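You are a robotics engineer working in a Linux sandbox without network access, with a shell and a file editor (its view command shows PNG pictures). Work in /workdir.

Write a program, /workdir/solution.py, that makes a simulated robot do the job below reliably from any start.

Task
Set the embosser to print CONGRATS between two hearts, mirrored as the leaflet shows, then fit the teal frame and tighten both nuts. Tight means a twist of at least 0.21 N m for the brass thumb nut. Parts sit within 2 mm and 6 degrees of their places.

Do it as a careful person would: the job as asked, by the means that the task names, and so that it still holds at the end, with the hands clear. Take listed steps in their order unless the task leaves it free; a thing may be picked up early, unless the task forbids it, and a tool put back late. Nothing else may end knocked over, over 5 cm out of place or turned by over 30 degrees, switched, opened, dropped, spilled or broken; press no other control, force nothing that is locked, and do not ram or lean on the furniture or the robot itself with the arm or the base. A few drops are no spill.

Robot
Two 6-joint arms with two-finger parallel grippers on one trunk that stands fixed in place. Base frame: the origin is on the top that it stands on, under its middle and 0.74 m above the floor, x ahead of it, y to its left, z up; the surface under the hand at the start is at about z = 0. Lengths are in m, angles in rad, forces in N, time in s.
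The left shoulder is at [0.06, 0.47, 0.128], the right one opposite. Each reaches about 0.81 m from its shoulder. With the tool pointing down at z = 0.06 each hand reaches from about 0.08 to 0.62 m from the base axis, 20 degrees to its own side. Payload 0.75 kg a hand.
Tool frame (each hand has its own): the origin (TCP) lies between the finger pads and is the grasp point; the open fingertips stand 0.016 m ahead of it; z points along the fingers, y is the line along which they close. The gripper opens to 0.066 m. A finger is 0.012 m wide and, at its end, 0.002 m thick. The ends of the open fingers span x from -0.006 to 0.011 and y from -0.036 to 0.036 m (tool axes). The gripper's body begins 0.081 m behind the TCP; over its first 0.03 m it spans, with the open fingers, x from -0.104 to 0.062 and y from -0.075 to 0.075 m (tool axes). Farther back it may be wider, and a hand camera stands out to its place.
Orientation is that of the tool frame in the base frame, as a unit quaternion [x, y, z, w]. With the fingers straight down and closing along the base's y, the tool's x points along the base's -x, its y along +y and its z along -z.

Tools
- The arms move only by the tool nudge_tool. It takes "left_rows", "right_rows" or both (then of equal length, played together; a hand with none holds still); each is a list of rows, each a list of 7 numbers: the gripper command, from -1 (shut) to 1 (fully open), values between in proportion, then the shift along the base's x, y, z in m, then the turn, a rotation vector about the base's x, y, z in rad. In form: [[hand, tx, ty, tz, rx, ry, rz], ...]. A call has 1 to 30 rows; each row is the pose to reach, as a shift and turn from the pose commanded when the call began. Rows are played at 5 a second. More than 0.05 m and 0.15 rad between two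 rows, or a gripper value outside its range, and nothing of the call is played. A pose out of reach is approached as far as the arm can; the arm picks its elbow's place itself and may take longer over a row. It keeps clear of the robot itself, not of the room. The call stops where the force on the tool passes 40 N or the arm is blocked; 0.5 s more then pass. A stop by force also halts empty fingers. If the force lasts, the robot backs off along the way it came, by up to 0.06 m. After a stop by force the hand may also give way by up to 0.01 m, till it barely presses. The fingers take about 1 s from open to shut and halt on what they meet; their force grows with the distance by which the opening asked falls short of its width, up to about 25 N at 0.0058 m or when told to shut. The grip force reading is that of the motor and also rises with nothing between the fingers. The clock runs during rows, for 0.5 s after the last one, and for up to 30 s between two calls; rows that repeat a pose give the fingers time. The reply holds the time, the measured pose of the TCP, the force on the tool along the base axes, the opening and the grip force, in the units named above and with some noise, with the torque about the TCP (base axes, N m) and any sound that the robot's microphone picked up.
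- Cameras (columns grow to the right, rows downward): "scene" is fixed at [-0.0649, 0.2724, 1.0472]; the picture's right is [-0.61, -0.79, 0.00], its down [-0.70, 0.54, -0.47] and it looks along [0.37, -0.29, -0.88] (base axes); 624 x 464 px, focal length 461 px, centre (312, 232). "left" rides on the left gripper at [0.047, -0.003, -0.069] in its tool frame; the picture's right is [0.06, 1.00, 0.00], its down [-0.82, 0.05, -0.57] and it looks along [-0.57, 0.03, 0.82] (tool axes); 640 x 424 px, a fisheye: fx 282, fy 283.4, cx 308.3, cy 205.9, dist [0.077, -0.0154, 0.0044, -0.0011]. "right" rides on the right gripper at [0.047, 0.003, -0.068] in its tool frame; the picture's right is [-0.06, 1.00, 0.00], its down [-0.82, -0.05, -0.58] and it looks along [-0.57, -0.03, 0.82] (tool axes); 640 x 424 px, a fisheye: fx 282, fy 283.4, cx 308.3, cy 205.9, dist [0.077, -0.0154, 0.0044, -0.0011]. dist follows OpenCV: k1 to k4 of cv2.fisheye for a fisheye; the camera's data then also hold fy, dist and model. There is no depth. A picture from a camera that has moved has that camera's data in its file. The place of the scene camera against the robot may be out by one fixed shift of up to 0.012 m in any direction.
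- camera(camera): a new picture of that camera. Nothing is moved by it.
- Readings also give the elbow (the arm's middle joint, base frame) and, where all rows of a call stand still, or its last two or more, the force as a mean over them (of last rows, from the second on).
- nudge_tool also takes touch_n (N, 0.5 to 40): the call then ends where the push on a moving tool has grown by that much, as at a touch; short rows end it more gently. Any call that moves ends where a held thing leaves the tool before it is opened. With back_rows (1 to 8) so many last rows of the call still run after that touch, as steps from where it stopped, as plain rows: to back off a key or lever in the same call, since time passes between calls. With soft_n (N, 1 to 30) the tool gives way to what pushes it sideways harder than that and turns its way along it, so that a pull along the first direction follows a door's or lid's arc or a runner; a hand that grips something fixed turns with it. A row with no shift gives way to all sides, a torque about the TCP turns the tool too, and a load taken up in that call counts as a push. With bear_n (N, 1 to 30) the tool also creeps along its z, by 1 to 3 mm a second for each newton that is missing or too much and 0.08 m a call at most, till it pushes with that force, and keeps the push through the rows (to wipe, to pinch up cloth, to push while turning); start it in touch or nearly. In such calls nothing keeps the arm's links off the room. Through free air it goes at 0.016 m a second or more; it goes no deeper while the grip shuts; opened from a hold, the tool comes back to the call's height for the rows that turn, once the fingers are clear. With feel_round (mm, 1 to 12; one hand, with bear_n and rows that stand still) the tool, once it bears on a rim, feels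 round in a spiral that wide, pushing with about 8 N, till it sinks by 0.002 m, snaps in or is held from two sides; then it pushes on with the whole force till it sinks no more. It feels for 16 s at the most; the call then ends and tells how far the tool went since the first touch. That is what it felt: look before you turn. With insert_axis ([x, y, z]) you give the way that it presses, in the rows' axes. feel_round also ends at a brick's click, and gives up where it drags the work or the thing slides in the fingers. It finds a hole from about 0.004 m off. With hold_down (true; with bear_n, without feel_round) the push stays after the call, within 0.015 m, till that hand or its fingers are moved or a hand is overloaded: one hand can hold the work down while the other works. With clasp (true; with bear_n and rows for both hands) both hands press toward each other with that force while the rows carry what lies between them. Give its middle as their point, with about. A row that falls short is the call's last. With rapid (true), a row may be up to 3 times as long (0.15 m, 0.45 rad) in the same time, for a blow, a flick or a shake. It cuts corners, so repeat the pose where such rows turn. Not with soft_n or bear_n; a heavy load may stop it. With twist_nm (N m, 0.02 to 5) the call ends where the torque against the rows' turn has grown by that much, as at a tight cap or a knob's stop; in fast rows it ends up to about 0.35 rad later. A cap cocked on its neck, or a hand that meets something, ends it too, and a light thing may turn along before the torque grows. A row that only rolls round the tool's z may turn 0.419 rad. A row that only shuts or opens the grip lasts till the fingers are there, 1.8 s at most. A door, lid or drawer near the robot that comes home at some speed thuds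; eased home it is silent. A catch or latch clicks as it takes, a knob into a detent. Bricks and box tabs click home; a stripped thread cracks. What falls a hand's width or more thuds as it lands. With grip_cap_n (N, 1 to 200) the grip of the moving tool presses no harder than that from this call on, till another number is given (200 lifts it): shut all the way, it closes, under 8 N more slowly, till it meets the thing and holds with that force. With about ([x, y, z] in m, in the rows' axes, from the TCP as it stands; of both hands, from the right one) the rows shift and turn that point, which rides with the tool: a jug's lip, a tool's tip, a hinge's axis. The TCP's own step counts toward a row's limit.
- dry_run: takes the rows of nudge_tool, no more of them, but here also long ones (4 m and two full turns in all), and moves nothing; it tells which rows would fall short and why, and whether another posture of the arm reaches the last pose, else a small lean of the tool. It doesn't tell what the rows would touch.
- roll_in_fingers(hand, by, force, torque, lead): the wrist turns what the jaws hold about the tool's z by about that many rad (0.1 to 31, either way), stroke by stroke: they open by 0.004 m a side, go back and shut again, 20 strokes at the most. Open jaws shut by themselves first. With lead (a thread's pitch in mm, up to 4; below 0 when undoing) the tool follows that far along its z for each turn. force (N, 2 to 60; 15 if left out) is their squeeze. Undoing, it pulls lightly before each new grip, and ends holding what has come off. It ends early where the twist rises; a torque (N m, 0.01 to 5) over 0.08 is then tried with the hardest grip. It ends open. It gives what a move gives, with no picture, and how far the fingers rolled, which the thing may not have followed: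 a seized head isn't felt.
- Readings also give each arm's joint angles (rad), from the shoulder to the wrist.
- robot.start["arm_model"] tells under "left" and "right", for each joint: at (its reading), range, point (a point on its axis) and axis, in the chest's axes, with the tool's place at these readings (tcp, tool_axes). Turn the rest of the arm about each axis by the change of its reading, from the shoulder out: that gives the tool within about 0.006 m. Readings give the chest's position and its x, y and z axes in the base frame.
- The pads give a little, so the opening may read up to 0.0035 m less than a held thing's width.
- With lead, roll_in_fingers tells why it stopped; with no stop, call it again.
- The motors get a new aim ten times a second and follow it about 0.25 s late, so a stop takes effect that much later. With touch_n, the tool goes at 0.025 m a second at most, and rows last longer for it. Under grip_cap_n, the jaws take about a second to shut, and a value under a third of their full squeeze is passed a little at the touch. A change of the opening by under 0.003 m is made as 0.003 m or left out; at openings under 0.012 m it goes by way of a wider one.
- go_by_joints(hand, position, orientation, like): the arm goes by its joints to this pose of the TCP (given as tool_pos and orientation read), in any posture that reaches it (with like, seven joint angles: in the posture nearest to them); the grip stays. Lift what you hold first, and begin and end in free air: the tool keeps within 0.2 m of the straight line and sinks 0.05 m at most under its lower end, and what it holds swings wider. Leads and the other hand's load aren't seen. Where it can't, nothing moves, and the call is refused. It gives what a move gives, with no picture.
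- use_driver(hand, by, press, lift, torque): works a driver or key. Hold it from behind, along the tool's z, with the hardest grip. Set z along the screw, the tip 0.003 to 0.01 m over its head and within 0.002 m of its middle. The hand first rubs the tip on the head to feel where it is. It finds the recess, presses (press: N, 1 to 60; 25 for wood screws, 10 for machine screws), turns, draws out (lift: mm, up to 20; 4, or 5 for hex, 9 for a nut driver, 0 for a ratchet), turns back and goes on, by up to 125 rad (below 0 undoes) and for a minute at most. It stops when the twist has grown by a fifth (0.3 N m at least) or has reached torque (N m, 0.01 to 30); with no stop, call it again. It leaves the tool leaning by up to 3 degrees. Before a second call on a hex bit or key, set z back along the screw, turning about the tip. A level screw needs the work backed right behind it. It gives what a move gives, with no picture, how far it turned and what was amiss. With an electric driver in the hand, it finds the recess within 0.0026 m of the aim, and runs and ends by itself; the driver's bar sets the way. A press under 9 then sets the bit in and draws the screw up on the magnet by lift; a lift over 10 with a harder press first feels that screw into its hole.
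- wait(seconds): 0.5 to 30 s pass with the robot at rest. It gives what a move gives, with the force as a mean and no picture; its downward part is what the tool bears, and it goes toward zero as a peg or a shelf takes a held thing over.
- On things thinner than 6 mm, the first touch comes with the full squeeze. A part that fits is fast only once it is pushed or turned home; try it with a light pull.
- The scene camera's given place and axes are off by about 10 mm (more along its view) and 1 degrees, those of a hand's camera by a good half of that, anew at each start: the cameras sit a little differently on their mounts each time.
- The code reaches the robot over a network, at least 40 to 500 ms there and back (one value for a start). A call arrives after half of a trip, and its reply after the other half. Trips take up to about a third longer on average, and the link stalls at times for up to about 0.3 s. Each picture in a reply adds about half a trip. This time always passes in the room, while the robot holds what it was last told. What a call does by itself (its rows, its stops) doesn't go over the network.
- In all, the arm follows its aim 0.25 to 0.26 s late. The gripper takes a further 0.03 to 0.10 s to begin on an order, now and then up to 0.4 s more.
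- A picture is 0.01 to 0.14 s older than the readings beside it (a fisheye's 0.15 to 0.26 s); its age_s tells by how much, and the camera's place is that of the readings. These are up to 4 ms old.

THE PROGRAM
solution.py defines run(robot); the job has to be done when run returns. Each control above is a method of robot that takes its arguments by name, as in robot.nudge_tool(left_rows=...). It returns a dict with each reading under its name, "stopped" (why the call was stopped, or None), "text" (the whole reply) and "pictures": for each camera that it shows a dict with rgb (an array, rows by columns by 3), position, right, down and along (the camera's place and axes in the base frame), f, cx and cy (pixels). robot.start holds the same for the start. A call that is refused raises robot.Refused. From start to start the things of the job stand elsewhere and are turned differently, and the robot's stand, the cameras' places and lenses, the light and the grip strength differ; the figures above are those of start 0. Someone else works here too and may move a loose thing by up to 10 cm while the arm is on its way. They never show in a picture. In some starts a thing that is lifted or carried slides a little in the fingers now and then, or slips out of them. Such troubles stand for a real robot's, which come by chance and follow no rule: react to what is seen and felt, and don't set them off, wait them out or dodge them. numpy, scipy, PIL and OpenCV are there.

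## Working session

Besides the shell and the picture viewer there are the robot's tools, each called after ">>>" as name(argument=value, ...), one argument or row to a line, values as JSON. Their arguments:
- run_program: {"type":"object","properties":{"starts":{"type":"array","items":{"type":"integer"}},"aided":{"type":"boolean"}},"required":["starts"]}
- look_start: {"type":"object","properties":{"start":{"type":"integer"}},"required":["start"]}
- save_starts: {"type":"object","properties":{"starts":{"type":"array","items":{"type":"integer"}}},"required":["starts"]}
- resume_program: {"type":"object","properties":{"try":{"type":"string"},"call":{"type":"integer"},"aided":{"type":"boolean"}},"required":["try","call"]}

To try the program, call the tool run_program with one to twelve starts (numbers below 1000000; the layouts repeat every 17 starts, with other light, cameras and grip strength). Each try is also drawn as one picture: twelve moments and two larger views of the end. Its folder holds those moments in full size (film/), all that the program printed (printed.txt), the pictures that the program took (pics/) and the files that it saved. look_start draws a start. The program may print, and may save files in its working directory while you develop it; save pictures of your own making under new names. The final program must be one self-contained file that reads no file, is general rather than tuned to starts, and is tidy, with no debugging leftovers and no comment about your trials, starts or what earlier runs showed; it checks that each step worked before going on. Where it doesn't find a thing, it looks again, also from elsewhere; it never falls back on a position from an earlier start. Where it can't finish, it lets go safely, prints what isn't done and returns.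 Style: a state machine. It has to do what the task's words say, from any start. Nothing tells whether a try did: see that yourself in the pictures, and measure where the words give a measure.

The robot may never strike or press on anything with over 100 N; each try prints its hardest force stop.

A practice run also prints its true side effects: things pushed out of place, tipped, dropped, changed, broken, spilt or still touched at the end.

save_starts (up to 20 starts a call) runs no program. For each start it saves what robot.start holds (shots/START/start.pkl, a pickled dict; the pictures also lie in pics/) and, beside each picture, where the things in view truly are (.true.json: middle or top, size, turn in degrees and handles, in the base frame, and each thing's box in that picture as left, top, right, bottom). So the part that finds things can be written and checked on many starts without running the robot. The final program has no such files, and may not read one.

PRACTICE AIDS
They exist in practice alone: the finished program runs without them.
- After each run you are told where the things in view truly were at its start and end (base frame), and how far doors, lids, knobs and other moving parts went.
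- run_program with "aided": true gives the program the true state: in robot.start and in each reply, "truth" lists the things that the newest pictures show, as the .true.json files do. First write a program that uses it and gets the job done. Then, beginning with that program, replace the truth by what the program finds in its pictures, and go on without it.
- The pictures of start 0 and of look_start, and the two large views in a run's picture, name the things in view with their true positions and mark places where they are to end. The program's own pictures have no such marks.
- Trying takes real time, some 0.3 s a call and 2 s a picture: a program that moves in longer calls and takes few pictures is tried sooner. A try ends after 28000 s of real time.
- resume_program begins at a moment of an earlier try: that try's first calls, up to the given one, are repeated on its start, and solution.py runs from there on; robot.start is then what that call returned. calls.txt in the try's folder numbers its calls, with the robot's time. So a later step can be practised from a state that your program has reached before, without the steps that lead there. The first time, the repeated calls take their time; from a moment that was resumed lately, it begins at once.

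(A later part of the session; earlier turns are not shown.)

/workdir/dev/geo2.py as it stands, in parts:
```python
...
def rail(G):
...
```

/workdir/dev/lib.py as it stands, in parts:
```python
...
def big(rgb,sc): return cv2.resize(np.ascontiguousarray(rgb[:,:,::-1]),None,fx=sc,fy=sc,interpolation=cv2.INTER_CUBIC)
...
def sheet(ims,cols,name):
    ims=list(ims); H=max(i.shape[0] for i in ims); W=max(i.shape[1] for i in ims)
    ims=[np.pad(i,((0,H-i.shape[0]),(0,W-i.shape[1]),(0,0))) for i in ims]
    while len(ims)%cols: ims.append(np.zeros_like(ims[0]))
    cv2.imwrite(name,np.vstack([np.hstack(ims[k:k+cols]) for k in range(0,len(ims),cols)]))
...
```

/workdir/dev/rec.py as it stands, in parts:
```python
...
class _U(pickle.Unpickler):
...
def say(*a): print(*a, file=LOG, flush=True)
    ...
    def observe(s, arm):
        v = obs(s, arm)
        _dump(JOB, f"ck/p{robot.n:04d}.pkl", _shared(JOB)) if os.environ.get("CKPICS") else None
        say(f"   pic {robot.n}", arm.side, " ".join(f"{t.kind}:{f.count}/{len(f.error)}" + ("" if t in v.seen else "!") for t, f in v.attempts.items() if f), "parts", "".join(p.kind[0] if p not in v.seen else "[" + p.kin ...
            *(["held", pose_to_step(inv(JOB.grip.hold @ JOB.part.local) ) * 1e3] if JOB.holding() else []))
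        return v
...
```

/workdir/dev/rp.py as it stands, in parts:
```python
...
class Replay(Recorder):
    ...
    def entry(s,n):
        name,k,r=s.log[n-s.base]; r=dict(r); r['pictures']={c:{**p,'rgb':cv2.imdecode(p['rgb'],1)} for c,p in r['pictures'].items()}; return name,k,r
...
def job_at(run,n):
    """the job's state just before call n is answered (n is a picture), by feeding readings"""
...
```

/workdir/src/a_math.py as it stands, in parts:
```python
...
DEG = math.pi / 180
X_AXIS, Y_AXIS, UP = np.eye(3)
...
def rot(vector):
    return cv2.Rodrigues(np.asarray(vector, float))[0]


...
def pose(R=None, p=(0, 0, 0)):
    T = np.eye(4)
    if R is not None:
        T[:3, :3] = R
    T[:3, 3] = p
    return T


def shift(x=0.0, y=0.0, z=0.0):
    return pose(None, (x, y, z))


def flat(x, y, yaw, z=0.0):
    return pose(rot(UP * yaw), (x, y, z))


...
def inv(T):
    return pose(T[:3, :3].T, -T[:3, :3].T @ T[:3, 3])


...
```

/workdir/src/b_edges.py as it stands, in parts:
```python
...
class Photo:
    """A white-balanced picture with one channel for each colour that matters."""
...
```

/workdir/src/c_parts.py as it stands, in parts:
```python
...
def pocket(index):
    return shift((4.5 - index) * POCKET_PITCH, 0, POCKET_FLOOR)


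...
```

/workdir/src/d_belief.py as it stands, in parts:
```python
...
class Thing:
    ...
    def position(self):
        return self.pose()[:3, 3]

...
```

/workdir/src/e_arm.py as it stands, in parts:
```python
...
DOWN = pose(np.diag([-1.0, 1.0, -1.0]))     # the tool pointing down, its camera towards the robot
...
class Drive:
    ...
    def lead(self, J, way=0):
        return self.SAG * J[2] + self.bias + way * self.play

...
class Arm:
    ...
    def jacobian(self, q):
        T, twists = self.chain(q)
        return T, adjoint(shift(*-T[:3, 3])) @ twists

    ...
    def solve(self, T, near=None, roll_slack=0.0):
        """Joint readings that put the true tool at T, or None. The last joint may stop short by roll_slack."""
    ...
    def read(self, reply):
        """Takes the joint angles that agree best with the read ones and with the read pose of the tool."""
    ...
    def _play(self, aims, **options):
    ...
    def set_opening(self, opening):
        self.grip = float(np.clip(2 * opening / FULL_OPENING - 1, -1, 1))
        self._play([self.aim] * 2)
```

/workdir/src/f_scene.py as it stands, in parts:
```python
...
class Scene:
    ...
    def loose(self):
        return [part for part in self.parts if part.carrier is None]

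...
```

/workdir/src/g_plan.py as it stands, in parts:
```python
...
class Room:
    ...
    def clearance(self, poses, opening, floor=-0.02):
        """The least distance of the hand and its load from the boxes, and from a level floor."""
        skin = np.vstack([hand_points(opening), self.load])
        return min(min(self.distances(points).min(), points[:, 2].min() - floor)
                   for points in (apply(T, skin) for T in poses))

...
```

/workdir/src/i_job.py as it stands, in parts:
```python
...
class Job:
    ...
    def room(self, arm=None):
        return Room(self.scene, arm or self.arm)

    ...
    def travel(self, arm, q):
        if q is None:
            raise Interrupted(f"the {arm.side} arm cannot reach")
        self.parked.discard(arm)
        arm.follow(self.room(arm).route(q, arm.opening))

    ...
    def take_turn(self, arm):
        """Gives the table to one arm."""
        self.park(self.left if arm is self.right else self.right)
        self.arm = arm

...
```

```bash
cd /workdir; cat dev/rec.py dev/rp.py dev/lib.py dev/build.sh; ls runs; ls runs/008_start0 | head -30
```

```text
# ---- development harness
import pickle, time, traceback, sys, os, io
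np.set_printoptions(precision=2, suppress=True, linewidth=200)
class Recorder:
    def __init__(s, robot):
        s._r = robot; s.start = robot.start; s.Refused = robot.Refused; s.log = [("start", {}, robot.start)]; s.clock = 0; s.n = 0; s.now = robot.start.get("truth", [])
    def __getattr__(s, name):
        f = getattr(s._r, name)
        def call(**k):
            r = f(**k); s.clock = r.get("clock", s.clock); s.n += 1; s.last = r
            c = dict(r); c["pictures"] = {n: {**p, "rgb": cv2.imencode(".png", p["rgb"])[1]} for n, p in r.get("pictures", {}).items()}
            s.log.append((name, k, c))
            if r.get("truth"): s.now = r["truth"]
            return r
        return call
    def save(s): pickle.dump(s.log, open("log.pkl", "wb"))
class _P(pickle.Pickler):
    def persistent_id(s, o):
        if isinstance(o, Recorder): return ("robot",)
        if isinstance(o, enum.Enum): return ("state", o.name)
        if isinstance(o, type) and globals().get(o.__name__) is o: return ("class", o.__name__)
        if id(o) in s.shared: return ("shared", s.shared[id(o)])
class _U(pickle.Unpickler):
    def persistent_load(s, p):
        return s.robot if p[0] == "robot" else State[p[1]] if p[0] == "state" else s.shared[p[1]] if p[0] == "shared" else globals()[p[1]]
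def _shared(job): return [job.scene.glyphs, job.scene.templates, job.right.lens, job.left.lens] + [g.outline for g in job.scene.glyphs.values()]
def _dump(o, name, shared=()):
    p = _P(open(name, "wb")); p.shared = {id(x): i for i, x in enumerate(shared)}; p.dump(o)
def _load(name, robot, shared=()):
    u = _U(open(name, "rb")); u.robot = robot; u.shared = shared; return u.load()
def load_job(folder, n, robot): return _load(f"{folder}/ck/{n:04d}.pkl", robot, _load(f"{folder}/ck/shared.pkl", robot))
LOG = None
def say(*a): print(*a, file=LOG, flush=True)
def instrument(robot):
    obs = Scene.observe
    def observe(s, arm):
        v = obs(s, arm)
        _dump(JOB, f"ck/p{robot.n:04d}.pkl", _shared(JOB)) if os.environ.get("CKPICS") else None
        say(f"   pic {robot.n}", arm.side, " ".join(f"{t.kind}:{f.count}/{len(f.error)}" + ("" if t in v.seen else "!") for t, f in v.attempts.items() if f), "parts", "".join(p.kind[0] if p not in v.seen else "[" + p.kind[0] + "]" for p in s.loose()),
            *(["held", pose_to_step(inv(JOB.grip.hold @ JOB.part.local) ) * 1e3] if JOB.holding() else []))
        return v
    Scene.observe = observe
    tj = Arm.turn_joints
    def turn_joints(s, step, joints, touching=False):
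        q = s.q; tj(s, step, joints, touching)
        say(f"   turn {robot.n}", (step * 1e3)[joints], "got", (s.q - q) * 1e3, *(["at", pose_to_step(inv(JOB.place(0)) @ JOB.part.pose()) * 1e3] if JOB.holding() else []))
    Arm.turn_joints = turn_joints
    for st in State:
        name = st.name.lower()
        if not hasattr(Job, name): continue
        def wrapped(s, f=getattr(Job, name), name=name):
            _dump(s, f"ck/{robot.n:04d}.pkl", _shared(s)) if not os.path.exists(f"ck/{robot.n:04d}.pkl") else None
            t = time.process_time(); say(f"{robot.n} t={robot.clock:.0f} {name}", s.step.name if s.step else "", s.arm.side)
            r = f(s)
            if name == "choose" and r is State.APPROACH: say("   grip", s.grip.arm.side, s.part.position() * 1e3, "direct", s.grip.direct, "cost %.1f" % s.grip.cost, "open", s.grip.opening, "q", s.grip.q, "cpu %.1f" % (time.process_time() - t))
            if name == "grasp": say("   opening", s.arm.opening)
            if name == "release": say("   done", s.step.done, pose_to_step(inv(s.place(0)) @ s.part.pose()) * 1e3)
            return r
        setattr(Job, name, wrapped)
def run(robot):
    global JOB, LOG
    robot = Recorder(robot); os.makedirs("ck", exist_ok=True); LOG = open("trace.txt", "w")
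    try:
        if RESUME: JOB = load_job(*RESUME, robot); robot.n = RESUME[1]
        else: JOB = Job(robot)
        _dump(_shared(JOB), "ck/shared.pkl"); instrument(robot)
        (globals().get("experiment") or Job.run)(JOB)
        print("errors", [a.error[:6] / DEG for a in JOB.scene.arms], "clock", robot.clock)
    except Exception: traceback.print_exc(file=sys.stdout)
    finally: robot.save()
RESUME = None
exec(open('/workdir/dev/lib.py').read()); exec(open('/workdir/dev/rec.py').read())
class Done(BaseException): pass
class Replay(Recorder):
    class Refused(Exception): pass
    def __init__(s, run, n=0, stop=10**9):
        s.log=pickle.load(open(f'/workdir/runs/{run}/log.pkl','rb')); s.start=s.log[0][2]; s.stop=stop; s.clock=0; s.now=[]
        s.base=min(int(f[:4]) for f in os.listdir(f'/workdir/runs/{run}/ck') if f[0]=='0' or f[0]=='1'); s.n=n
    def entry(s,n):
        name,k,r=s.log[n-s.base]; r=dict(r); r['pictures']={c:{**p,'rgb':cv2.imdecode(p['rgb'],1)} for c,p in r['pictures'].items()}; return name,k,r
    def __getattr__(s,name):
        def call(**k):
            s.n+=1
            if s.n>s.stop or s.n-s.base>=len(s.log): raise Done()
            nm,_,r=s.entry(s.n); assert nm==name,(s.n,nm,name); s.clock=r.get('clock',s.clock); s.now=r.get('truth',s.now); return r
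        return call
def job_at(run,n):
    """the job's state just before call n is answered (n is a picture), by feeding readings"""
    cks=sorted(int(f[:4]) for f in os.listdir(f'/workdir/runs/{run}/ck') if f[0] in '01'); k=max(c for c in cks if c<n)
    R=REP.get(run) or REP.setdefault(run,Replay(run)); R.n=k; job=load_job(f'/workdir/runs/{run}',k,R)
    for i in range(k+1,n):
        nm,kw,r=R.entry(i); R.n=i
        if nm=='camera': R.n=i-1; job.scene.observe(job.right if kw['camera']=='right' else job.left)
        else:
            for a in job.scene.arms: a.read(r) if a.side+'_rows' in kw or kw.get('hand')==a.side else None
    R.n=n-1
    return job,R,(job.right if R.entry(n)[1]['camera']=='right' else job.left)
REP={}
def show(run,n,sc=3,box=None,draw=True):
    job,R,arm=job_at(run,n); v=job.scene.observe(arm); im=big(R.entry(n)[2]['pictures'][arm.side]['rgb'],sc)
    if draw:
        for t,f in v.attempts.items(): drawfit(im,arm.lens,f,sc)
    if box: im=im[box[1]*sc:box[3]*sc,box[0]*sc:box[2]*sc].copy()
    return label(im,f'{run} {n}'),job,v
if __name__=='__main__':
    run=sys.argv[1]; sc=int(sys.argv[2]); box=eval(sys.argv[3]); cols=int(sys.argv[4])
    sheet([show(run,abs(int(n)),sc,box,int(n)>0)[0] for n in sys.argv[5:]],cols,'/workdir/dev/a.png')
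import glob,os,json,pickle,sys
exec(''.join(open(f).read() for f in sorted(glob.glob('/workdir/src/*.py'))))
np.set_printoptions(precision=3,suppress=True,linewidth=190)
_L={}
def lens_of(p):
    k=(p['f'],p['cx'],p['cy'])
    if k not in _L: _L[k]=Lens(p)
    return _L[k]
def camT(p): return pose(orthonormal([p['right'],p['down'],p['along']]),p['position'])
def toolT(r,h): return pose(Rotation.from_quat(r[h+'_orientation']).as_matrix(),r[h+'_tool_pos'])
def loadpic(f):
    d=json.load(open(f[:-4]+'.json')); d['rgb']=cv2.imread(f)[:,:,::-1].copy(); return d
def big(rgb,sc): return cv2.resize(np.ascontiguousarray(rgb[:,:,::-1]),None,fx=sc,fy=sc,interpolation=cv2.INTER_CUBIC)
def dots(im,uv,col,sc,r=1):
    for u in np.atleast_2d(uv):
        if np.all(np.abs(u)<5000): cv2.circle(im,tuple(np.round(((u+.5)*sc-.5)*16).astype(int).tolist()),r*16,col,-1,cv2.LINE_AA,4)
def drawfit(im,lens,fit,sc):
    if fit is None: return
    uv=lens.project(apply(fit.T,fit.rows[:,:3])); dots(im,uv[fit.error<1],(0,255,0),sc); dots(im,uv[fit.error>=1],(0,0,255),sc)
def sheet(ims,cols,name):
    ims=list(ims); H=max(i.shape[0] for i in ims); W=max(i.shape[1] for i in ims)
    ims=[np.pad(i,((0,H-i.shape[0]),(0,W-i.shape[1]),(0,0))) for i in ims]
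    while len(ims)%cols: ims.append(np.zeros_like(ims[0]))
    cv2.imwrite(name,np.vstack([np.hstack(ims[k:k+cols]) for k in range(0,len(ims),cols)]))
def label(im,t,y=15,col=(0,255,255)): cv2.putText(im,str(t),(4,y),0,.5,col,1,cv2.LINE_AA); return im
def nominal_mount(h):
    return pose(Rotation.from_euler('xyz',[-35.08,0,86.55 if h=='left' else 93.45],True).as_matrix(),[.0471,-.0026 if h=='left' else .0026,-.0684])
#!/bin/bash
# usage: dev/build.sh [extra files appended]
cd /workdir; cat src/*.py "$@" > solution.py; python3 -m py_compile solution.py; rm -rf __pycache__; wc -l solution.py
002_start1
003_start0
004_start0
004_start12
004_start4
005_start0
005_start14
005_start2
006_start2
006_start5
007_start2
008_start0
008_start2
calls.txt
ck
film
film.png
log.pkl
pics
printed.txt
solution.py
trace.txt
```

```bash
cd /workdir; cat runs/008_start0/trace.txt | cut -c1-220 | sed -n 18,140p
```

```text
28 t=68 approach tile 1 (heart) left
   pic 32 right rail:81/81 frame:47/48 parts [N]PASO[♥]♥ERTnCG
32 t=84 grasp tile 1 (heart) right
   opening 0.0179
36 t=94 choose tile 1 (heart) right
36 t=94 carry tile 1 (heart) right
   pic 39 right rail:71/71 frame:58/59 ♥:36/55 parts NPAS[O]♥[E]RTnCG held [  1.91  -0.02  -0.65  -0.6  -48.25  -0.72]
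39 t=103 seat tile 1 (heart) right
   pic 41 right rail:59/59 frame:54/55 ♥:38/54 parts NPAS[O]♥ERTnCG held [-0.2  -0.25 -0.17 -8.24 14.54  5.27]
   turn 42 [  6.69 -14.94  -7.51] got [ 0.37 -0.18  0.18  7.04 -9.96 -4.97] at [ -0.05  -0.18   9.85  11.28 -56.51  -2.61]
   turn 43 [-1.02 -4.92 -2.01] got [ 0.28  0.25 -4.76  0.63 -3.81  1.73] at [ -2.13   1.61  10.93  16.87 -50.16  -4.5 ]
   turn 44 [-2.03  5.78 -3.7 ] got [-0.37 -0.53 -0.32 -3.2   5.02  1.73] at [ -0.94   1.49  11.24  15.98 -54.97  -4.96]
   turn 45 [ 1.83  1.31 -6.14] got [-0.28  0.33 -1.85 -3.98  6.42  0.18] at [  0.19   1.61  11.64  15.09 -60.77  -3.4 ]
   turn 46 [ 6.34 -2.36 -6.91] got [ 0.66  0.4  -1.74  5.71  4.46  0.79] at [ -0.5    0.44  11.93   9.6  -59.54  -6.65]
   turn 47 [-0.52 -4.18 -6.38] got [ 0.35 -0.29 -2.82  4.71 -0.64 -7.37] at [ -2.15   0.61  12.71   9.38 -53.99  -1.51]
   turn 48 [-5.8   0.61  1.47] got [-0.32 -0.33 -0.3  -0.12 -6.77 -1.87] at [ -3.27   1.9   12.88  14.66 -48.72   0.12]
   turn 49 [-5.14  7.93  2.55] got [ 0.26  0.43 -1.84 -4.09  7.15  8.03] at [ -2.13   1.78  13.24  13.34 -55.18  -5.57]
   pic 51 right rail:65/65 frame:55/56 ♥:41/54 parts NPAS[O]♥ERTnCG held [  1.19  -0.27  -0.14 -11.49 -40.76  12.87]
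   turn 52 [-10.5    2.26  -2.83] got [ -0.72  -0.99   0.36 -10.89   3.07  -2.98] at [-0.69  1.24 11.99  9.23 46.49 -0.37]
   turn 53 [27.35] got [ 0.34 21.62 -1.13  1.58 -1.99 -1.  ] at [-0.13 -0.04  4.7  -5.07 35.08 -0.15]
   turn 54 [10.5] got [-0.12  7.02 -1.85  0.26 -1.63  0.44] at [-0.39  0.22  2.69 -7.72 32.91 -0.9 ]
54 t=131 release tile 1 (heart) right
   turn 55 [8.82] got [ 0.18  9.75 -3.02  1.56  1.77  0.28] at [ -0.5   -0.21   0.03 -14.7   28.19  -2.  ]
   pic 58 right rail:86/86 frame:56/57 parts N[P]AS[O]♥ERT[n]CG
   done True [  1.26  -0.11  -0.65  -9.7  -37.12  -0.3 ]
58 t=136 choose tile 1 (heart) right
   grip left [246.18 165.82   0.01] direct False cost 14.0 open 0.038 q [ 1.15  0.22  2.02 -0.26  0.92  1.93] cpu 0.9
58 t=136 approach tile 2 (C) right
   pic 63 left frame:11/11! parts NPASO♥ERTn[C]G[n]
63 t=154 grasp tile 2 (C) left
   opening 0.0179
67 t=164 choose tile 2 (C) left
67 t=164 relay tile 2 (C) left
   pic 69 left rail:58/70 frame:31/31 C:45/60 parts NPASO[♥]ERTnGn held [  0.75  -0.05   0.32  -1.72 -22.03  -3.16]
73 t=187 choose tile 2 (C) left
   grip left [199.45  -4.9    0.  ] direct False cost 12.0 open 0.038 q [ 1.3   0.59  1.39 -0.01  1.12  2.74] cpu 1.6
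73 t=187 approach tile 2 (C) left
   pic 76 left rail:56/59 frame:33/33 parts [N]PASO[♥]ERTn[C]Gn
76 t=193 grasp tile 2 (C) left
   opening 0.0179
80 t=202 choose tile 2 (C) left
80 t=202 relay tile 2 (C) left
80 t=202 finish tile 2 (C) left
```

View /workdir/start0/pics/000_scene.png

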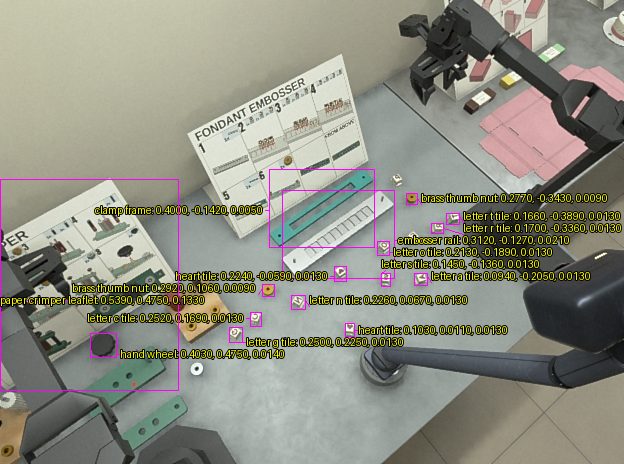

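```bash
cd /workdir; python3 dev/rp.py 008_start0 4 "(220,110,400,330)" 2 -41 41; cat runs/008_start2/trace.txt | cut -c1-200 | grep -n "pic.*held" | head -40
```

```text
25:   pic 41 right rail:71/71 frame:58/59 ♥:38/49 parts [C]♥E[A]GTRPOnSN held [-3.24 -0.14 -0.88 -9.2  82.74  2.17]
27:   pic 43 right rail:59/62 frame:49/49 ♥:46/56 parts C♥E[A]GTRPOnSN held [ -0.58  -0.49  -0.57 -18.17  27.45  -9.2 ]
36:   pic 53 right rail:57/58 frame:50/51 ♥:45/59 parts C♥E[A]GTRPOnSN held [   2.98   -0.18   -0.54   -4.35 -116.16   -5.51]
46:   pic 64 right rail:48/51 frame:50/51 ♥:49/63 parts C♥E[A]GTRPOnSN held [   6.37   -0.27   -2.64   -4.65 -174.76   -5.28]
54:   pic 73 right rail:49/50 frame:48/49 ♥:44/65 parts C♥E[A]GTRPOnSN held [  10.09   -0.74   -4.91  -14.03 -228.79  -14.75]
65:   pic 85 right rail:44/50 frame:46/47 ♥:41/59 parts C♥E[A]GTRPOnSN held [  11.59   -0.45   -5.91   -1.17 -243.43  -10.75]
72:   pic 93 right rail:46/49 frame:47/48 ♥:39/61 parts C♥E[A]GTRPOnSN held [  11.94   -0.3    -6.25    4.86 -240.94  -13.64]
81:   pic 103 right rail:48/49 frame:47/48 ♥:39/61 parts C♥E[A]GTRPOnSN held [  15.02    0.16   -5.95   18.19 -304.64  -10.53]
93:   pic 116 right rail:48/53 frame:48/49 ♥:35/63 parts C♥E[A]GTRPOnSN held [  16.87    1.05   -6.03   45.16 -339.8    -3.01]
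100:   pic 124 right rail:50/50 frame:50/51 ♥:45/65 parts C♥E[A]GTRPOnSN held [  19.38    1.04   -2.8    47.21 -455.46   -6.28]
109:   pic 134 right rail:38/46 frame:63/65 ♥:30/65! parts C♥E[A]GTRPOnSN held [  19.38    1.04   -2.82   47.06 -455.32   -6.38]
119:   pic 145 right rail:90/119 frame:54/68 ♥:25/63! parts C♥EAGTRPOnSN held [  19.36    1.02   -2.86   47.02 -454.89   -6.38]
132:   pic 162 right rail:63/63 frame:56/57 ♥:40/52 parts [C]♥E[A]GTRPOnSN held [-1.38 -0.06 -0.63 -2.63 21.07  3.24]
134:   pic 164 right rail:55/57 frame:48/48 ♥:40/54 parts C♥E[A]GTRPOnSN held [  0.94  -0.21  -0.84  -8.51 -61.85  -0.52]
151:   pic 180 right rail:66/66 frame:55/55 C:42/54 parts ♥E[A]GTRPOnSN held [-0.61 -0.1  -1.81 -1.42 10.24  1.63]
153:   pic 182 right rail:60/62 frame:48/48 C:45/54 parts ♥EAGTRPOnSN held [  1.16  -0.13  -2.15  -1.63 -46.74   4.26]
175:   pic 202 right rail:70/71 frame:55/55 O:54/62 parts ♥EAGTRPnSN held [-0.48 -0.06 -1.77 -2.04 13.03  3.28]
177:   pic 204 right rail:65/66 frame:49/49 O:55/64 parts ♥EAGTRPnSN held [  1.89   0.06  -2.71   6.05 -51.18   0.47]
197:   pic 227 left rail:41/47 frame:75/75 N:57/69 parts ♥EAGTRPn[S]n held [-0.42 -0.02  3.99  2.72 27.43 -8.44]
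206:   pic 240 left rail:69/95 frame:77/107 N:50/60 parts ♥EA[G]TRPnSn held [-1.85 -0.12 -0.08 -0.93 16.92  5.19]
215:   pic 252 left rail:49/54 frame:5/7! N:49/63 parts ♥EAGTRPnSn held [-0.71 -0.13  0.38 -2.04  8.09 -2.86]
224:   pic 266 left rail:28/50! frame:6/12! N:46/60 parts [♥]EAGTRPnSn held [-2.46 -0.12 -0.53 -0.87  5.03  1.37]
233:   pic 278 left rail:44/50 frame:12/23! N:48/61 parts ♥EAGTRPnSn held [ 0.94  0.11 -1.38  9.28 10.01 -4.45]
242:   pic 291 left N:64/79 parts ♥EAGTRPnSn held [-0.07  0.32  0.81 30.   11.42 -4.78]
251:   pic 303 left rail:48/61 frame:24/26! N:58/79 parts ♥EA[G]TRPnSn held [-0.15 -0.43  0.15  4.62 16.45 -4.66]
260:   pic 316 left N:61/78 parts ♥EAGTRPnSn held [-0.11 -1.    0.72 -2.06 12.91 -5.14]
269:   pic 328 left rail:55/60 frame:28/30! N:56/79 parts ♥EA[G]TRPnSn held [-0.23 -0.35  0.54  3.54 19.18 -4.08]
278:   pic 343 left N:70/80 parts ♥EAGTRPnSn held [ 0.11  0.2   2.81 31.49  3.31 -2.2 ]
287:   pic 355 left rail:52/59 frame:33/33 N:57/78 parts ♥EAGTRPnSn held [-0.04  0.18 -0.29 -0.8  12.94 -9.53]
300:   pic 372 left N:65/76 parts ♥EAGTRPnSn held [  0.    -0.96  -0.7  -40.4   -8.31  -4.32]
```

View /workdir/dev/a.png

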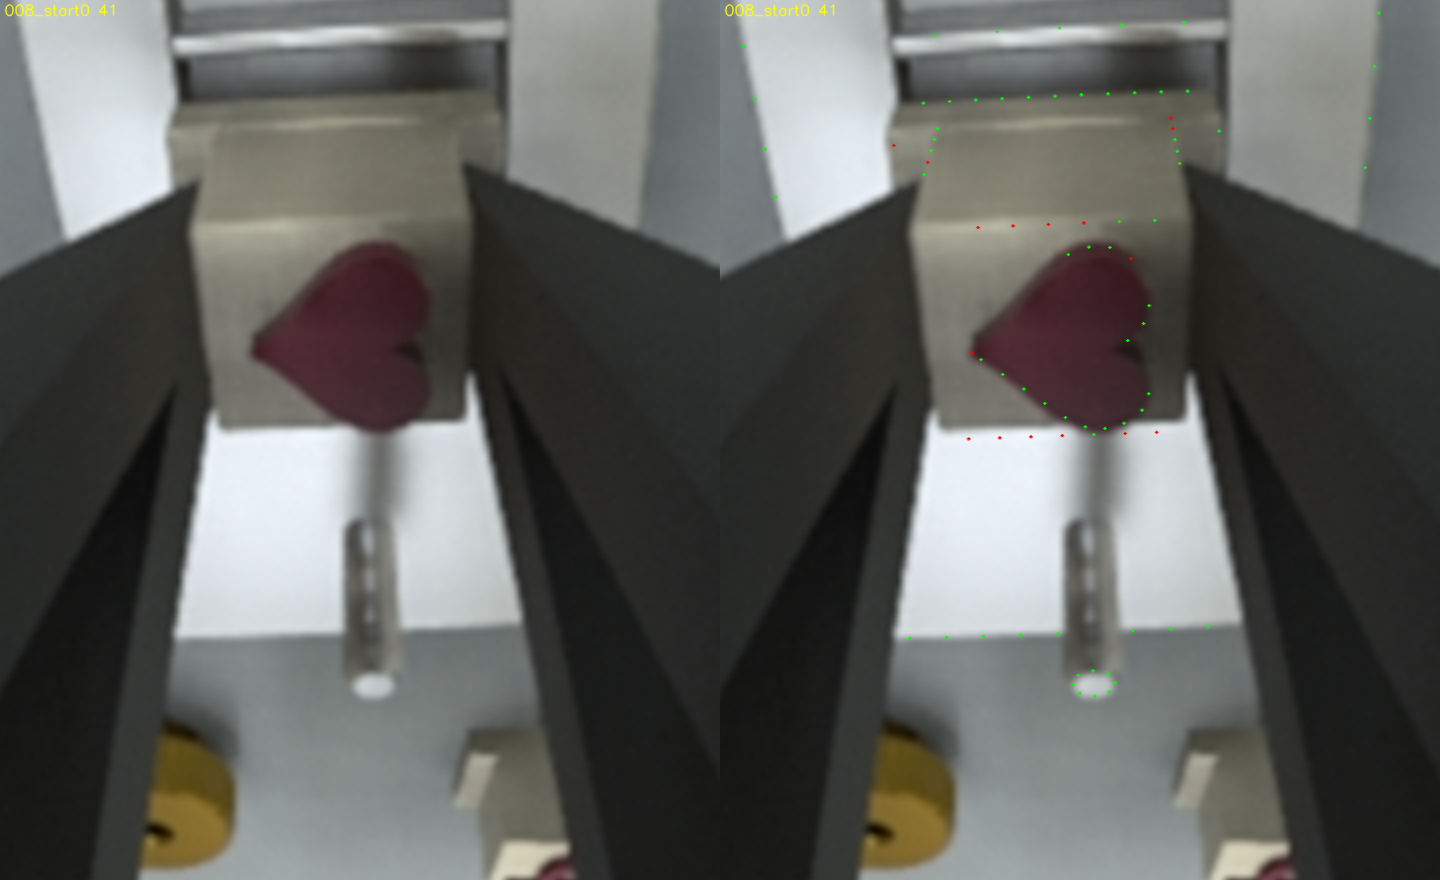

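```bash
cd /workdir; cat dev/fric.py dev/fric2.py dev/fric3.py dev/fric4.py; cat runs/007_start2/printed.txt | head -60
```

```text
exec(open('/workdir/dev/geo2.py').read().split("if __name__")[0])
s=int(sys.argv[1])
L=pickle.load(open(f'runs/004_start{s}/log.pkl','rb')); s0=L[0]['r']; ch={h:Chain(s0['arm_model'][h]) for h in('left','right')}
np.set_printoptions(precision=1,suppress=True,linewidth=220,formatter={'float':lambda x:f'{x:6.1f}'})
prev={}
for e in L:
    if e['kind']!='move': continue
    h=e['h']; r=e['r']; c=ch[h]; q0=np.array(r[h+'_joint angles'])[[0,1,3,4,5,6]]
    qc=c.ik(pose(e['R'],e['p']),q0); T,J=c.fk(q0); tau=J.T@np.r_[r[h+'_wrist_force'],r[h+'_torque']]
    if h in prev: print(h[0],'dqc',(qc-prev[h][0])*1e3,'dq',(q0-prev[h][1])*1e3,'err',(qc-q0)*1e3,'tau*10',tau*10)
    prev[h]=(qc,q0)
exec(open('/workdir/dev/lib.py').read())
class Fake: pass
def load(run):
    log=pickle.load(open(f'runs/{run}/log.pkl','rb')); r=Fake(); r.start=log[0][2]
    A=Arm(r,'right',Belief()); st=r.start
    print('home vs read',pose_to_step(inv(A.home_pose)@toolT(st,'right'))*1e3)
    cmd=A.home_pose.copy(); aim=A.home.copy(); out=[]
    for n,k,rep in log[1:]:
        if n=='nudge_tool':
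            aims=[]
            for row in k['right_rows']:
                T=pose(rot(row[4:])@cmd[:3,:3],cmd[:3,3]+row[1:4])
                for _ in range(4): m,J=A._miss(aim,T); aim=aim+np.linalg.solve(J,m)
                aims.append(aim)
            cmd=T; q=np.array(rep['right_joint angles'])[Arm.JOINTS]
            out.append(dict(aims=np.array(aims),q=q,T=toolT(rep,'right'),model=A.chain(q)[0],rep=rep))
        else:
            C=camT(rep['pictures']['right']); print('mount by read',pose_to_step(inv(A.given_mount)@inv(out[-1]['T'])@C)*1e3,'model vs read',pose_to_step(inv(out[-1]['model'])@out[-1]['T'])*1e3)
    return A,out
if __name__=='__main__':
  for run in ('006_start2','006_start5'):
    A,out=load(run)
    if run.endswith('2'):
      for a,b in zip(out,out[1:125]): print(len(b['aims']),'daim',((b['aims'][-1]-a['aims'][-1])*1e3).round().astype(int),'lag',((b['aims'][-1]-b['q'])*1e3).round().astype(int),'dq',((b['q']-a['q'])*1e3).round().astype(int))
exec(open('/workdir/dev/fric2.py').read().split("if __name__")[0])
import io,contextlib
for run in ('006_start2','006_start5'):
    with contextlib.redirect_stdout(io.StringIO()): A,out=load(run)
    q=np.array([o['q'] for o in out]); Q=2*np.pi/4096
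    print(run,'grid test',[round(abs(np.exp(2j*np.pi*np.unique(q[:,i])/Q).mean()),2) for i in range(6)], 'start quat',A.robot.start['right_orientation'],A.robot.start['right_tool_pos'])
    rows=[];y=[];ji=[]
    for a,b in zip(out,out[1:]):
        dq=b['q']-a['q']; T,_=A.chain(b['q']); _,J=A._miss(b['q'],T); Ji=np.linalg.inv(J)
        if len(b['aims'])<5: continue
        for i in range(6):
            if abs(dq[i])>.008:
                h=np.zeros(18); h[:3]=Ji[i,:3]; h[3:6]=Ji[i,3:]@T[:3,:3]; h[6+i]=J[2,i]; h[12+i]=np.sign(dq[i])
                rows.append(h); y.append(b['aims'][-1][i]-b['q'][i]); ji.append(i)
    H=np.array(rows);y=np.array(y);ji=np.array(ji)
    x=np.linalg.solve(H.T@H/.002**2+np.diag(1/np.r_[[.01]*3,[.03]*3,[.03]*6,[.02]*6]**2),H.T@y/.002**2)
    print('c',x[:6]*1e3,'sag',x[6:12]*1e3,'play',x[12:]*1e3); r=y-H@x
    print('res',[round(r[ji==i].std()*1e3,2) for i in range(6)],[round(r[ji==i].mean()*1e3,2) for i in range(6)])
# older runs, wider postures
for s in (0,4,12):
  L=pickle.load(open(f'runs/004_start{s}/log.pkl','rb')); r=Fake(); r.start=L[0]['r']
  for hnd in ('right','left'):
    A=Arm(r,hnd,Belief()); rows=[];y=[];ji=[]; prev=A.home
    for e in L:
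        if e['kind']!='move' or e['h']!=hnd: continue
        q=np.array(e['r'][hnd+'_joint angles'])[Arm.JOINTS]; dq=q-prev; prev=q; aim=q.copy()
        for _ in range(4): m,J=A._miss(aim,pose(e['R'],e['p'])); aim=aim+np.linalg.solve(J,m)
        T,_=A.chain(q); Ji=np.linalg.inv(J)
        if np.abs(aim-q).max()>.06: continue
        for i in range(6):
            if abs(dq[i])>.02:
                h=np.zeros(18); h[:3]=Ji[i,:3]; h[3:6]=Ji[i,3:]@T[:3,:3]; h[6+i]=J[2,i]; h[12+i]=np.sign(dq[i])
                rows.append(h); y.append(aim[i]-q[i]); ji.append(i)
    if len(y)<30: continue
    H=np.array(rows);y=np.array(y);ji=np.array(ji)
    x=np.linalg.solve(H.T@H/.002**2+np.diag(1/np.r_[[.01]*3,[.03]*3,[.03]*6,[.02]*6]**2),H.T@y/.002**2)
    print(s,hnd,len(y),'c',x[:6]*1e3,'sag',x[6:12]*1e3,'play',x[12:]*1e3); rr=y-H@x
    print('   res',[round(float(rr[ji==i].std()*1e3),2) for i in range(6)], r.start[hnd+'_orientation'])
exec(open('/workdir/dev/fric2.py').read().split("if __name__")[0])
A,out=load('007_start2')
for a,b in zip(out,out[1:]): print(len(b['aims']),'daim',((b['aims'][-1]-a['aims'][-1])*1e3).round().astype(int),'lag',((b['aims'][-1]-b['q'])*1e3).round().astype(int),'dq',((b['q']-a['q'])*1e3).round().astype(int), 'dp',((b['T'][:3,3]-a['T'][:3,3])*1e3).round(1))
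```

```bash
cd /workdir; cat > dev/t1.py <<'EOF'
exec(open('/workdir/dev/rp.py').read().split("if __name__")[0])
ims=[]
for run,n in (('008_start0',41),('008_start2',182),('008_start2',204)):
    job,R,arm=job_at(run,n); rgb=R.entry(n)[2]['pictures'][arm.side]['rgb']; ph=Photo(rgb,arm.lens)
    x0,y0,x1,y1=250,120,370,240
    ims.append(big(rgb[y0:y1,x0:x1],4))
    for ch,lo,hi in (('gold',-0.1,0.3),('red',-0.1,0.5)):
        g=((ph.channels[ch][y0:y1,x0:x1]-lo)/(hi-lo)*255).clip(0,255).astype(np.uint8); ims.append(big(np.dstack([g]*3),4))
sheet(ims,3,'dev/a.png')
EOF
python3 dev/t1.py
```

```text
(no output)
```

View /workdir/dev/a.png

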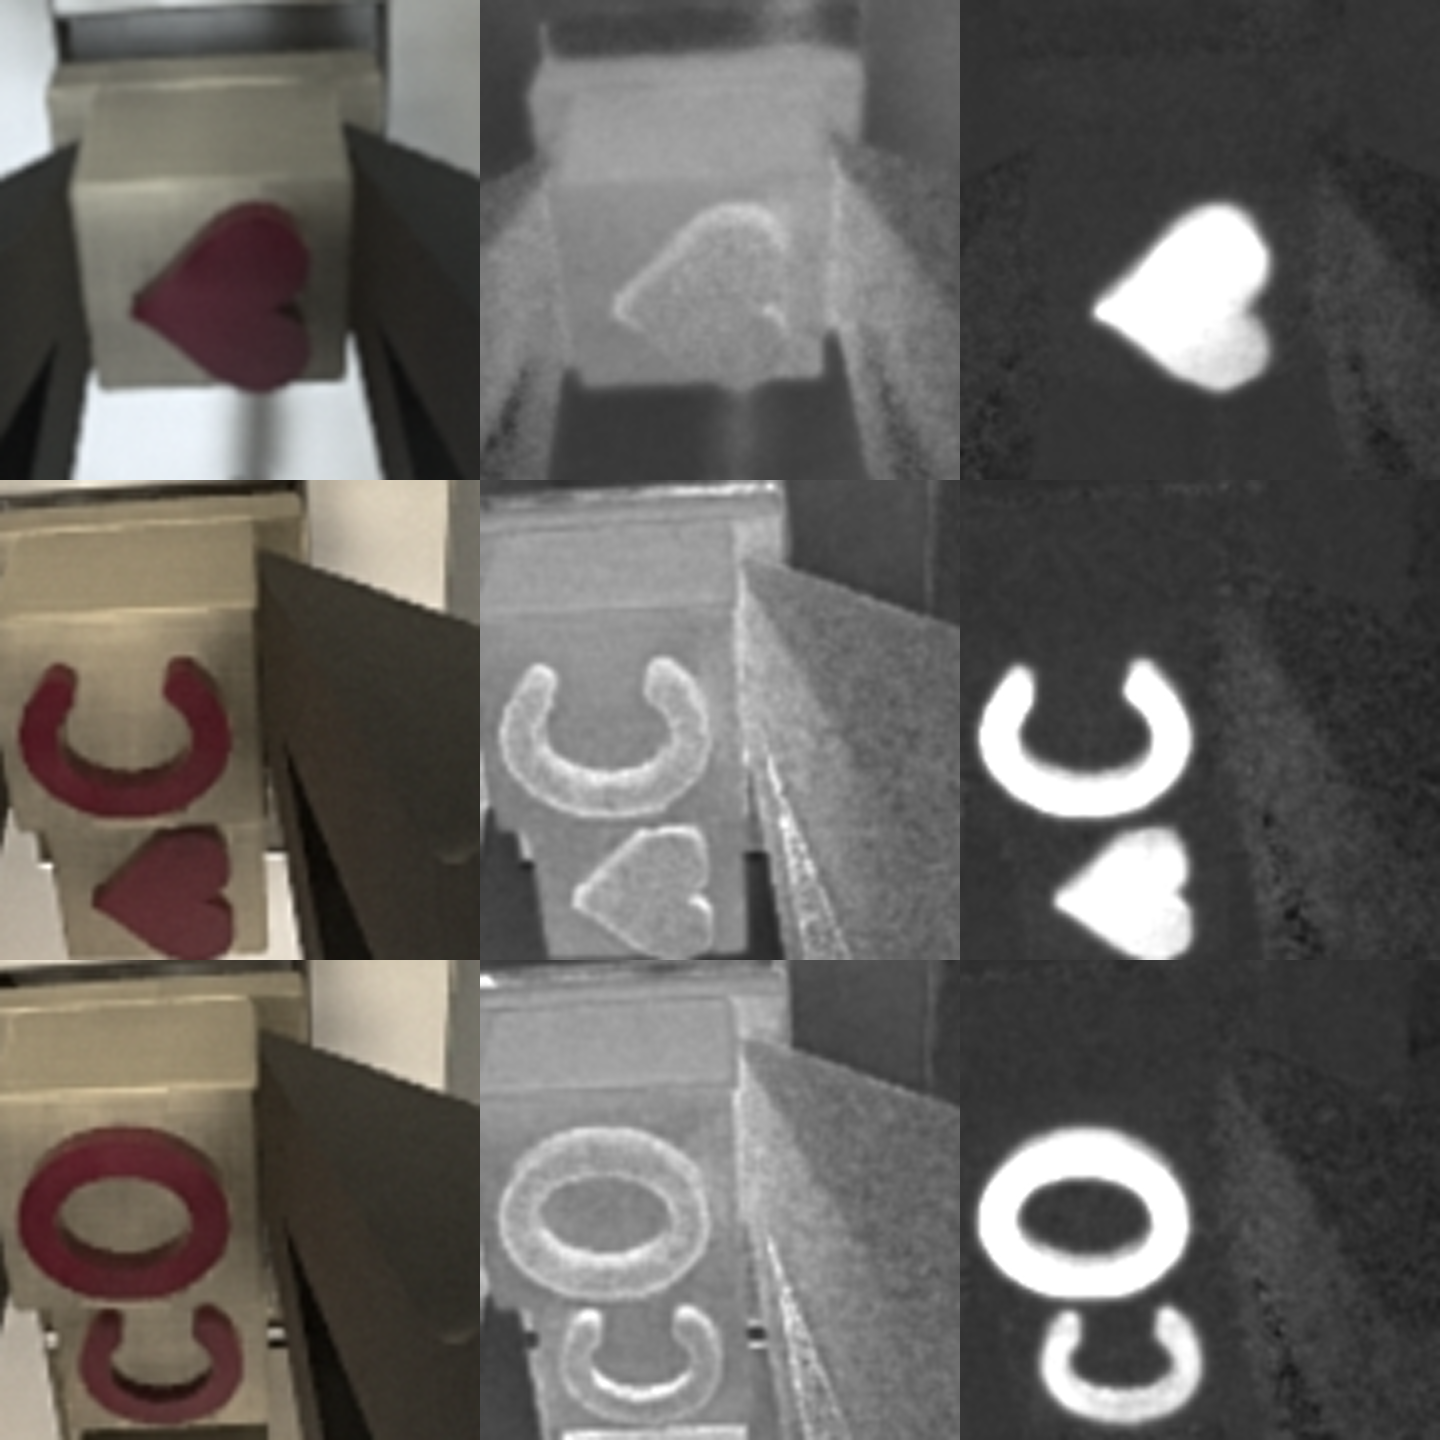

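```bash
cd /workdir; sed -n '/^def experiment/,$p' runs/007_start2/solution.py | head -50; sed -n '/^def experiment/,$p' runs/006_start2/solution.py | head -50; tail -50 runs/007_start2/solution.py | head -60; tail -3 runs/008_start2/trace.txt; ls -la --time-style=full-iso runs/008_start2/ck | sed -n '4p;$p'; ls -la --time-style=full-iso runs/008_start*/solution.py
```

```text
    "frame": [(np.eye(4), mm(-160, -22, 0), mm(160, 22, 10))],
    "nut": [(flat(0, 0, turn), mm(-13, -8, 0), mm(13, 8, 18)) for turn in np.arange(4) * math.pi / 4],
    "leaflet": [(pose(rot(X_AXIS * (math.pi / 2 - PAGE_LEAN + 0.05))), mm(-213, -30, -60), mm(213, 315, 0)),
                (np.eye(4), mm(-213, 100, 0), mm(213, 200, 150))],
}


# ---- development recorder
import pickle, time, traceback
np.set_printoptions(precision=3, suppress=True, linewidth=200)
class Recorder:
    def __init__(s, robot):
        s._r = robot; s.start = robot.start; s.Refused = robot.Refused; s.log = [("start", {}, robot.start)]; s.truth = {}; s.clock = 0
        s._truth(robot.start)
    def _truth(s, r):
        s.now = r.get("truth", [])
    def __getattr__(s, name):
        f = getattr(s._r, name)
        def call(**k):
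            r = f(**k); s.clock = r.get("clock", s.clock)
            c = dict(r); c["pictures"] = {n: {**p, "rgb": cv2.imencode(".png", p["rgb"])[1]} for n, p in r.get("pictures", {}).items()}
            s.log.append((name, k, c))
            if r.get("truth"): s._truth(r)
            return r
        return call
    def save(s):
        if getattr(s._r, "offline", False) is not True: pickle.dump(s.log, open("log.pkl", "wb"))

def run(robot):
    robot = Recorder(robot)
    try:
        scene = Scene(robot); R, L = scene.arms
        rng = np.random.default_rng(1)
        def go(q, n, hold):
            a = R.aim.copy(); s = np.linspace(0, 1, n + 1)[1:]
            if n > 3: s = (1 - np.cos(s * np.pi)) / 2
            aims = R._within_row_limits([a + (q - a) * x for x in s]); aims += aims[-1:] * hold
            R._play(aims)
        q0 = R.solve(flat(.33, -.15, -90 * DEG, .12) @ DOWN); go(q0 - .04, 20, 2); go(q0, 6, 2)
        q0 = q0 - [.004, .009, .007, .002, .002, .005]; go(q0, 1, 1); R.snap()
        for amp, n, hold, cnt in [(.008, 1, 1, 20), (.008, 4, 1, 20), (.02, 4, 1, 12)]:
            for k in range(cnt):
                go(q0 + rng.uniform(-1, 1, 6) * amp * [0, 0, 0, 1, 1, 1], n, hold)
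            R.snap()
        for k in range(16): go(q0 + [0, (-1) ** k * rng.uniform(.012, .022), 0, 0, 0, 0], 4, 1)
        for k in range(16): go(q0 + [(-1) ** k * rng.uniform(.005, .012), 0, 0, 0, 0, 0], 4, 1)
        for sgn in (1, -1):
            for k in range(16): go(R.aim + sgn * .0015 * np.array([0, 0, 0, 1, 1, 1]), 1, 0)
    except Exception: traceback.print_exc(file=__import__("sys").stdout)
    finally: robot.save()
   pic 372 left N:65/76 parts ♥EAGTRPnSn held [  0.    -0.96  -0.7  -40.4   -8.31  -4.32]
376 t=1014 choose tile 4 (N) left
376 t=1014 finish tile 4 (N) left
-rw-r--r-- 1 agent agent    82667 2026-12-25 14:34:42.339844784 +0000 0000.pkl
-rw-r--r-- 1 agent agent 16704575 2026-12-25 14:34:42.334014883 +0000 shared.pkl
-rw-r--r-- 1 agent agent 85108 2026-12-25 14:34:40.090159710 +0000 runs/008_start0/solution.py
-rw-r--r-- 1 agent agent 85108 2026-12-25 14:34:39.305300257 +0000 runs/008_start2/solution.py
```

```bash
cd /workdir; cat > dev/x1.py <<'EOF'
RESUME=("/workdir/runs/008_start0", 28)
def experiment(job):
    sc=job.scene; R=job.right; rng=np.random.default_rng(0); out=[]
    job.take_turn(R); R.set_opening(0.04)
    # part 2: repeatability
    T=sc.rail.pose()@pocket(4)@shift(z=0.06)@DOWN
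    q0=R.solve(T); job.travel(R,q0); J=R.jacobian(q0)[1]
    centre=q0+R.drive.lead(J); play=R.drive.play
    say("q",q0,"J",J[:3].round(3).tolist())
    def go(aims,tag):
        R._play([np.array(a) for a in aims]); out.append((tag,np.array(aims),R.q.copy(),R.robot.last['right_tool_pos']))
    way=-np.sign(J[2]); way[[0,3,5]]=1
    for tag,back,shares in (("A",.025,(0,0,.5,.85,1,1)),("B",.012,(0,0,1,1)),("C",.012,(0,0,.3,.55,.75,.9,1,1))):
        for k in range(16):
            d=np.zeros(6) if k<6 else rng.uniform(-.003,.003,6)
            end=centre+way*play+d; start=centre-way*(play+back)
            st=[start+(end-start)*s for s in shares]
            go(st[:2]+[centre-way*(back-play)]*0+st[2:],tag+("0" if k<6 else "1"))
    for tag,amps in (("D",(2.4,2.0,1.7,1.45,1.25,1.1,.9,.6,0)),):
        for k in range(16):
            d=np.zeros(6) if k<6 else rng.uniform(-.003,.003,6)
            pl=np.maximum(play,.004)
            go([centre+d+way*pl*a*(-1)**i for i,a in enumerate(amps) for _ in range(2)],tag+("0" if k<6 else "1"))
    pickle.dump((out,centre,play,way,J,q0),open("rep.pkl","wb"))
    # part 1: straight-down pictures
    shots=[]
    for part in list(sc.loose()):
        for arm in sc.arms:
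            ok=False
            for yaw in (0,-1.2,1.2,-2.2,2.2):
                T=flat(0,0,yaw)@DOWN@pose(rot(Y_AXIS*10*DEG)); T[:3,3]=part.position()+[0,0,.125]-T[:3,:3]@arm.camera.local[:3,3]
                q=arm.solve(T)
                if q is not None and job.room(arm).clearance([T],0.066)>0.008: ok=True;break
            if ok and (arm is job.right or part.kind in "CG"):
                job.take_turn(arm); arm.set_opening(0.066) if arm.opening<.06 else None
                job.travel(arm,q); v=sc.observe(arm); shots.append((job.robot.n,part.kind,inv(arm.camera.pose())@part.pose(),arm.side)); break
    pickle.dump(shots,open("shots.pkl","wb"))
EOF
dev/build.sh dev/rec.py dev/x1.py
```

```text
1841 solution.py
```

>>> resume_program(
  try="008_start0",
  call=28,
  aided=true,
)

```text
start 0: the program ran to its end; ended at 319 s after 94 calls; force stops 0; side effects: none; picture: runs/009_start0/film.png
truly, at the start (base frame, m): embosser rail middle [0.312, -0.127, 0.021], turned -89.0 degrees; heart tile middle [0.224, -0.059, 0.013], turned 88.0 degrees; letter c tile middle [0.252, 0.169, 0.013], turned -141.0 degrees; letter o tile middle [0.213, -0.189, 0.013], turned -85.0 degrees; letter n tile middle [0.226, 0.067, 0.013], turned 113.0 degrees; letter g tile middle [0.25, 0.225, 0.013], turned -159.0 degrees; letter r tile middle [0.17, -0.336, 0.013], turned -38.0 degrees; letter a tile middle [0.094, -0.205, 0.013], turned -20.0 degrees; letter t tile middle [0.166, -0.389, 0.013], turned -26.0 degrees; letter s tile middle [0.145, -0.136, 0.013], turned -135.0 degrees; heart tile middle [0.103, 0.011, 0.013], turned -133.0 degrees; clamp frame middle [0.4, -0.142, 0.005], turned -88.0 degrees; brass thumb nut middle [0.292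, 0.106, 0.009], turned -1.0 degrees; brass thumb nut middle [0.277, -0.343, 0.009], turned -9.0 degrees; paper crimper leaflet middle [0.539, 0.475, 0.133], turned -90.0 degrees; hand wheel middle [0.403, 0.475, 0.014], turned 90.0 degrees
truly, at the end (base frame, m): embosser rail middle [0.312, -0.127, 0.021], turned -89.0 degrees; heart tile middle [0.224, -0.059, 0.013], turned 88.0 degrees; letter c tile middle [0.252, 0.169, 0.013], turned -141.0 degrees; letter o tile middle [0.213, -0.189, 0.013], turned -85.0 degrees; letter n tile middle [0.226, 0.067, 0.013], turned 113.0 degrees; letter g tile middle [0.25, 0.225, 0.013], turned -159.0 degrees; letter r tile middle [0.17, -0.336, 0.013], turned -38.0 degrees; letter a tile middle [0.094, -0.205, 0.013], turned -20.0 degrees; letter t tile middle [0.166, -0.389, 0.013], turned -26.0 degrees; letter s tile middle [0.145, -0.136, 0.013], turned -135.0 degrees; heart tile middle [0.103, 0.011, 0.013], turned -133.0 degrees; clamp frame middle [0.4, -0.142, 0.005], turned -88.0 degrees; brass thumb nut middle [0.292, 0.106, 0.009], turned -1.0 degrees; brass thumb nut middle [0.277, -0.343, 0.009], turned -9.0 degrees; brass bush middle [0.317, 0.234, 0.027], turned -90.0 degrees; spacer sleeve middle [0.379, 0.234, 0.066], turned -90.0 degrees
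truly, parts that move: pink fudge box inner wall turns from 90 (shut) to 0 (open) degrees: -0 at the start, -0 to -0 on the way, -0 at the end
errors [array([ 0.71,  0.08, -0.26, -2.24,  1.29, -2.78]), array([-0.66,  0.57, -1.03,  0.67,  3.19,  0.87])] clock 318.1
```

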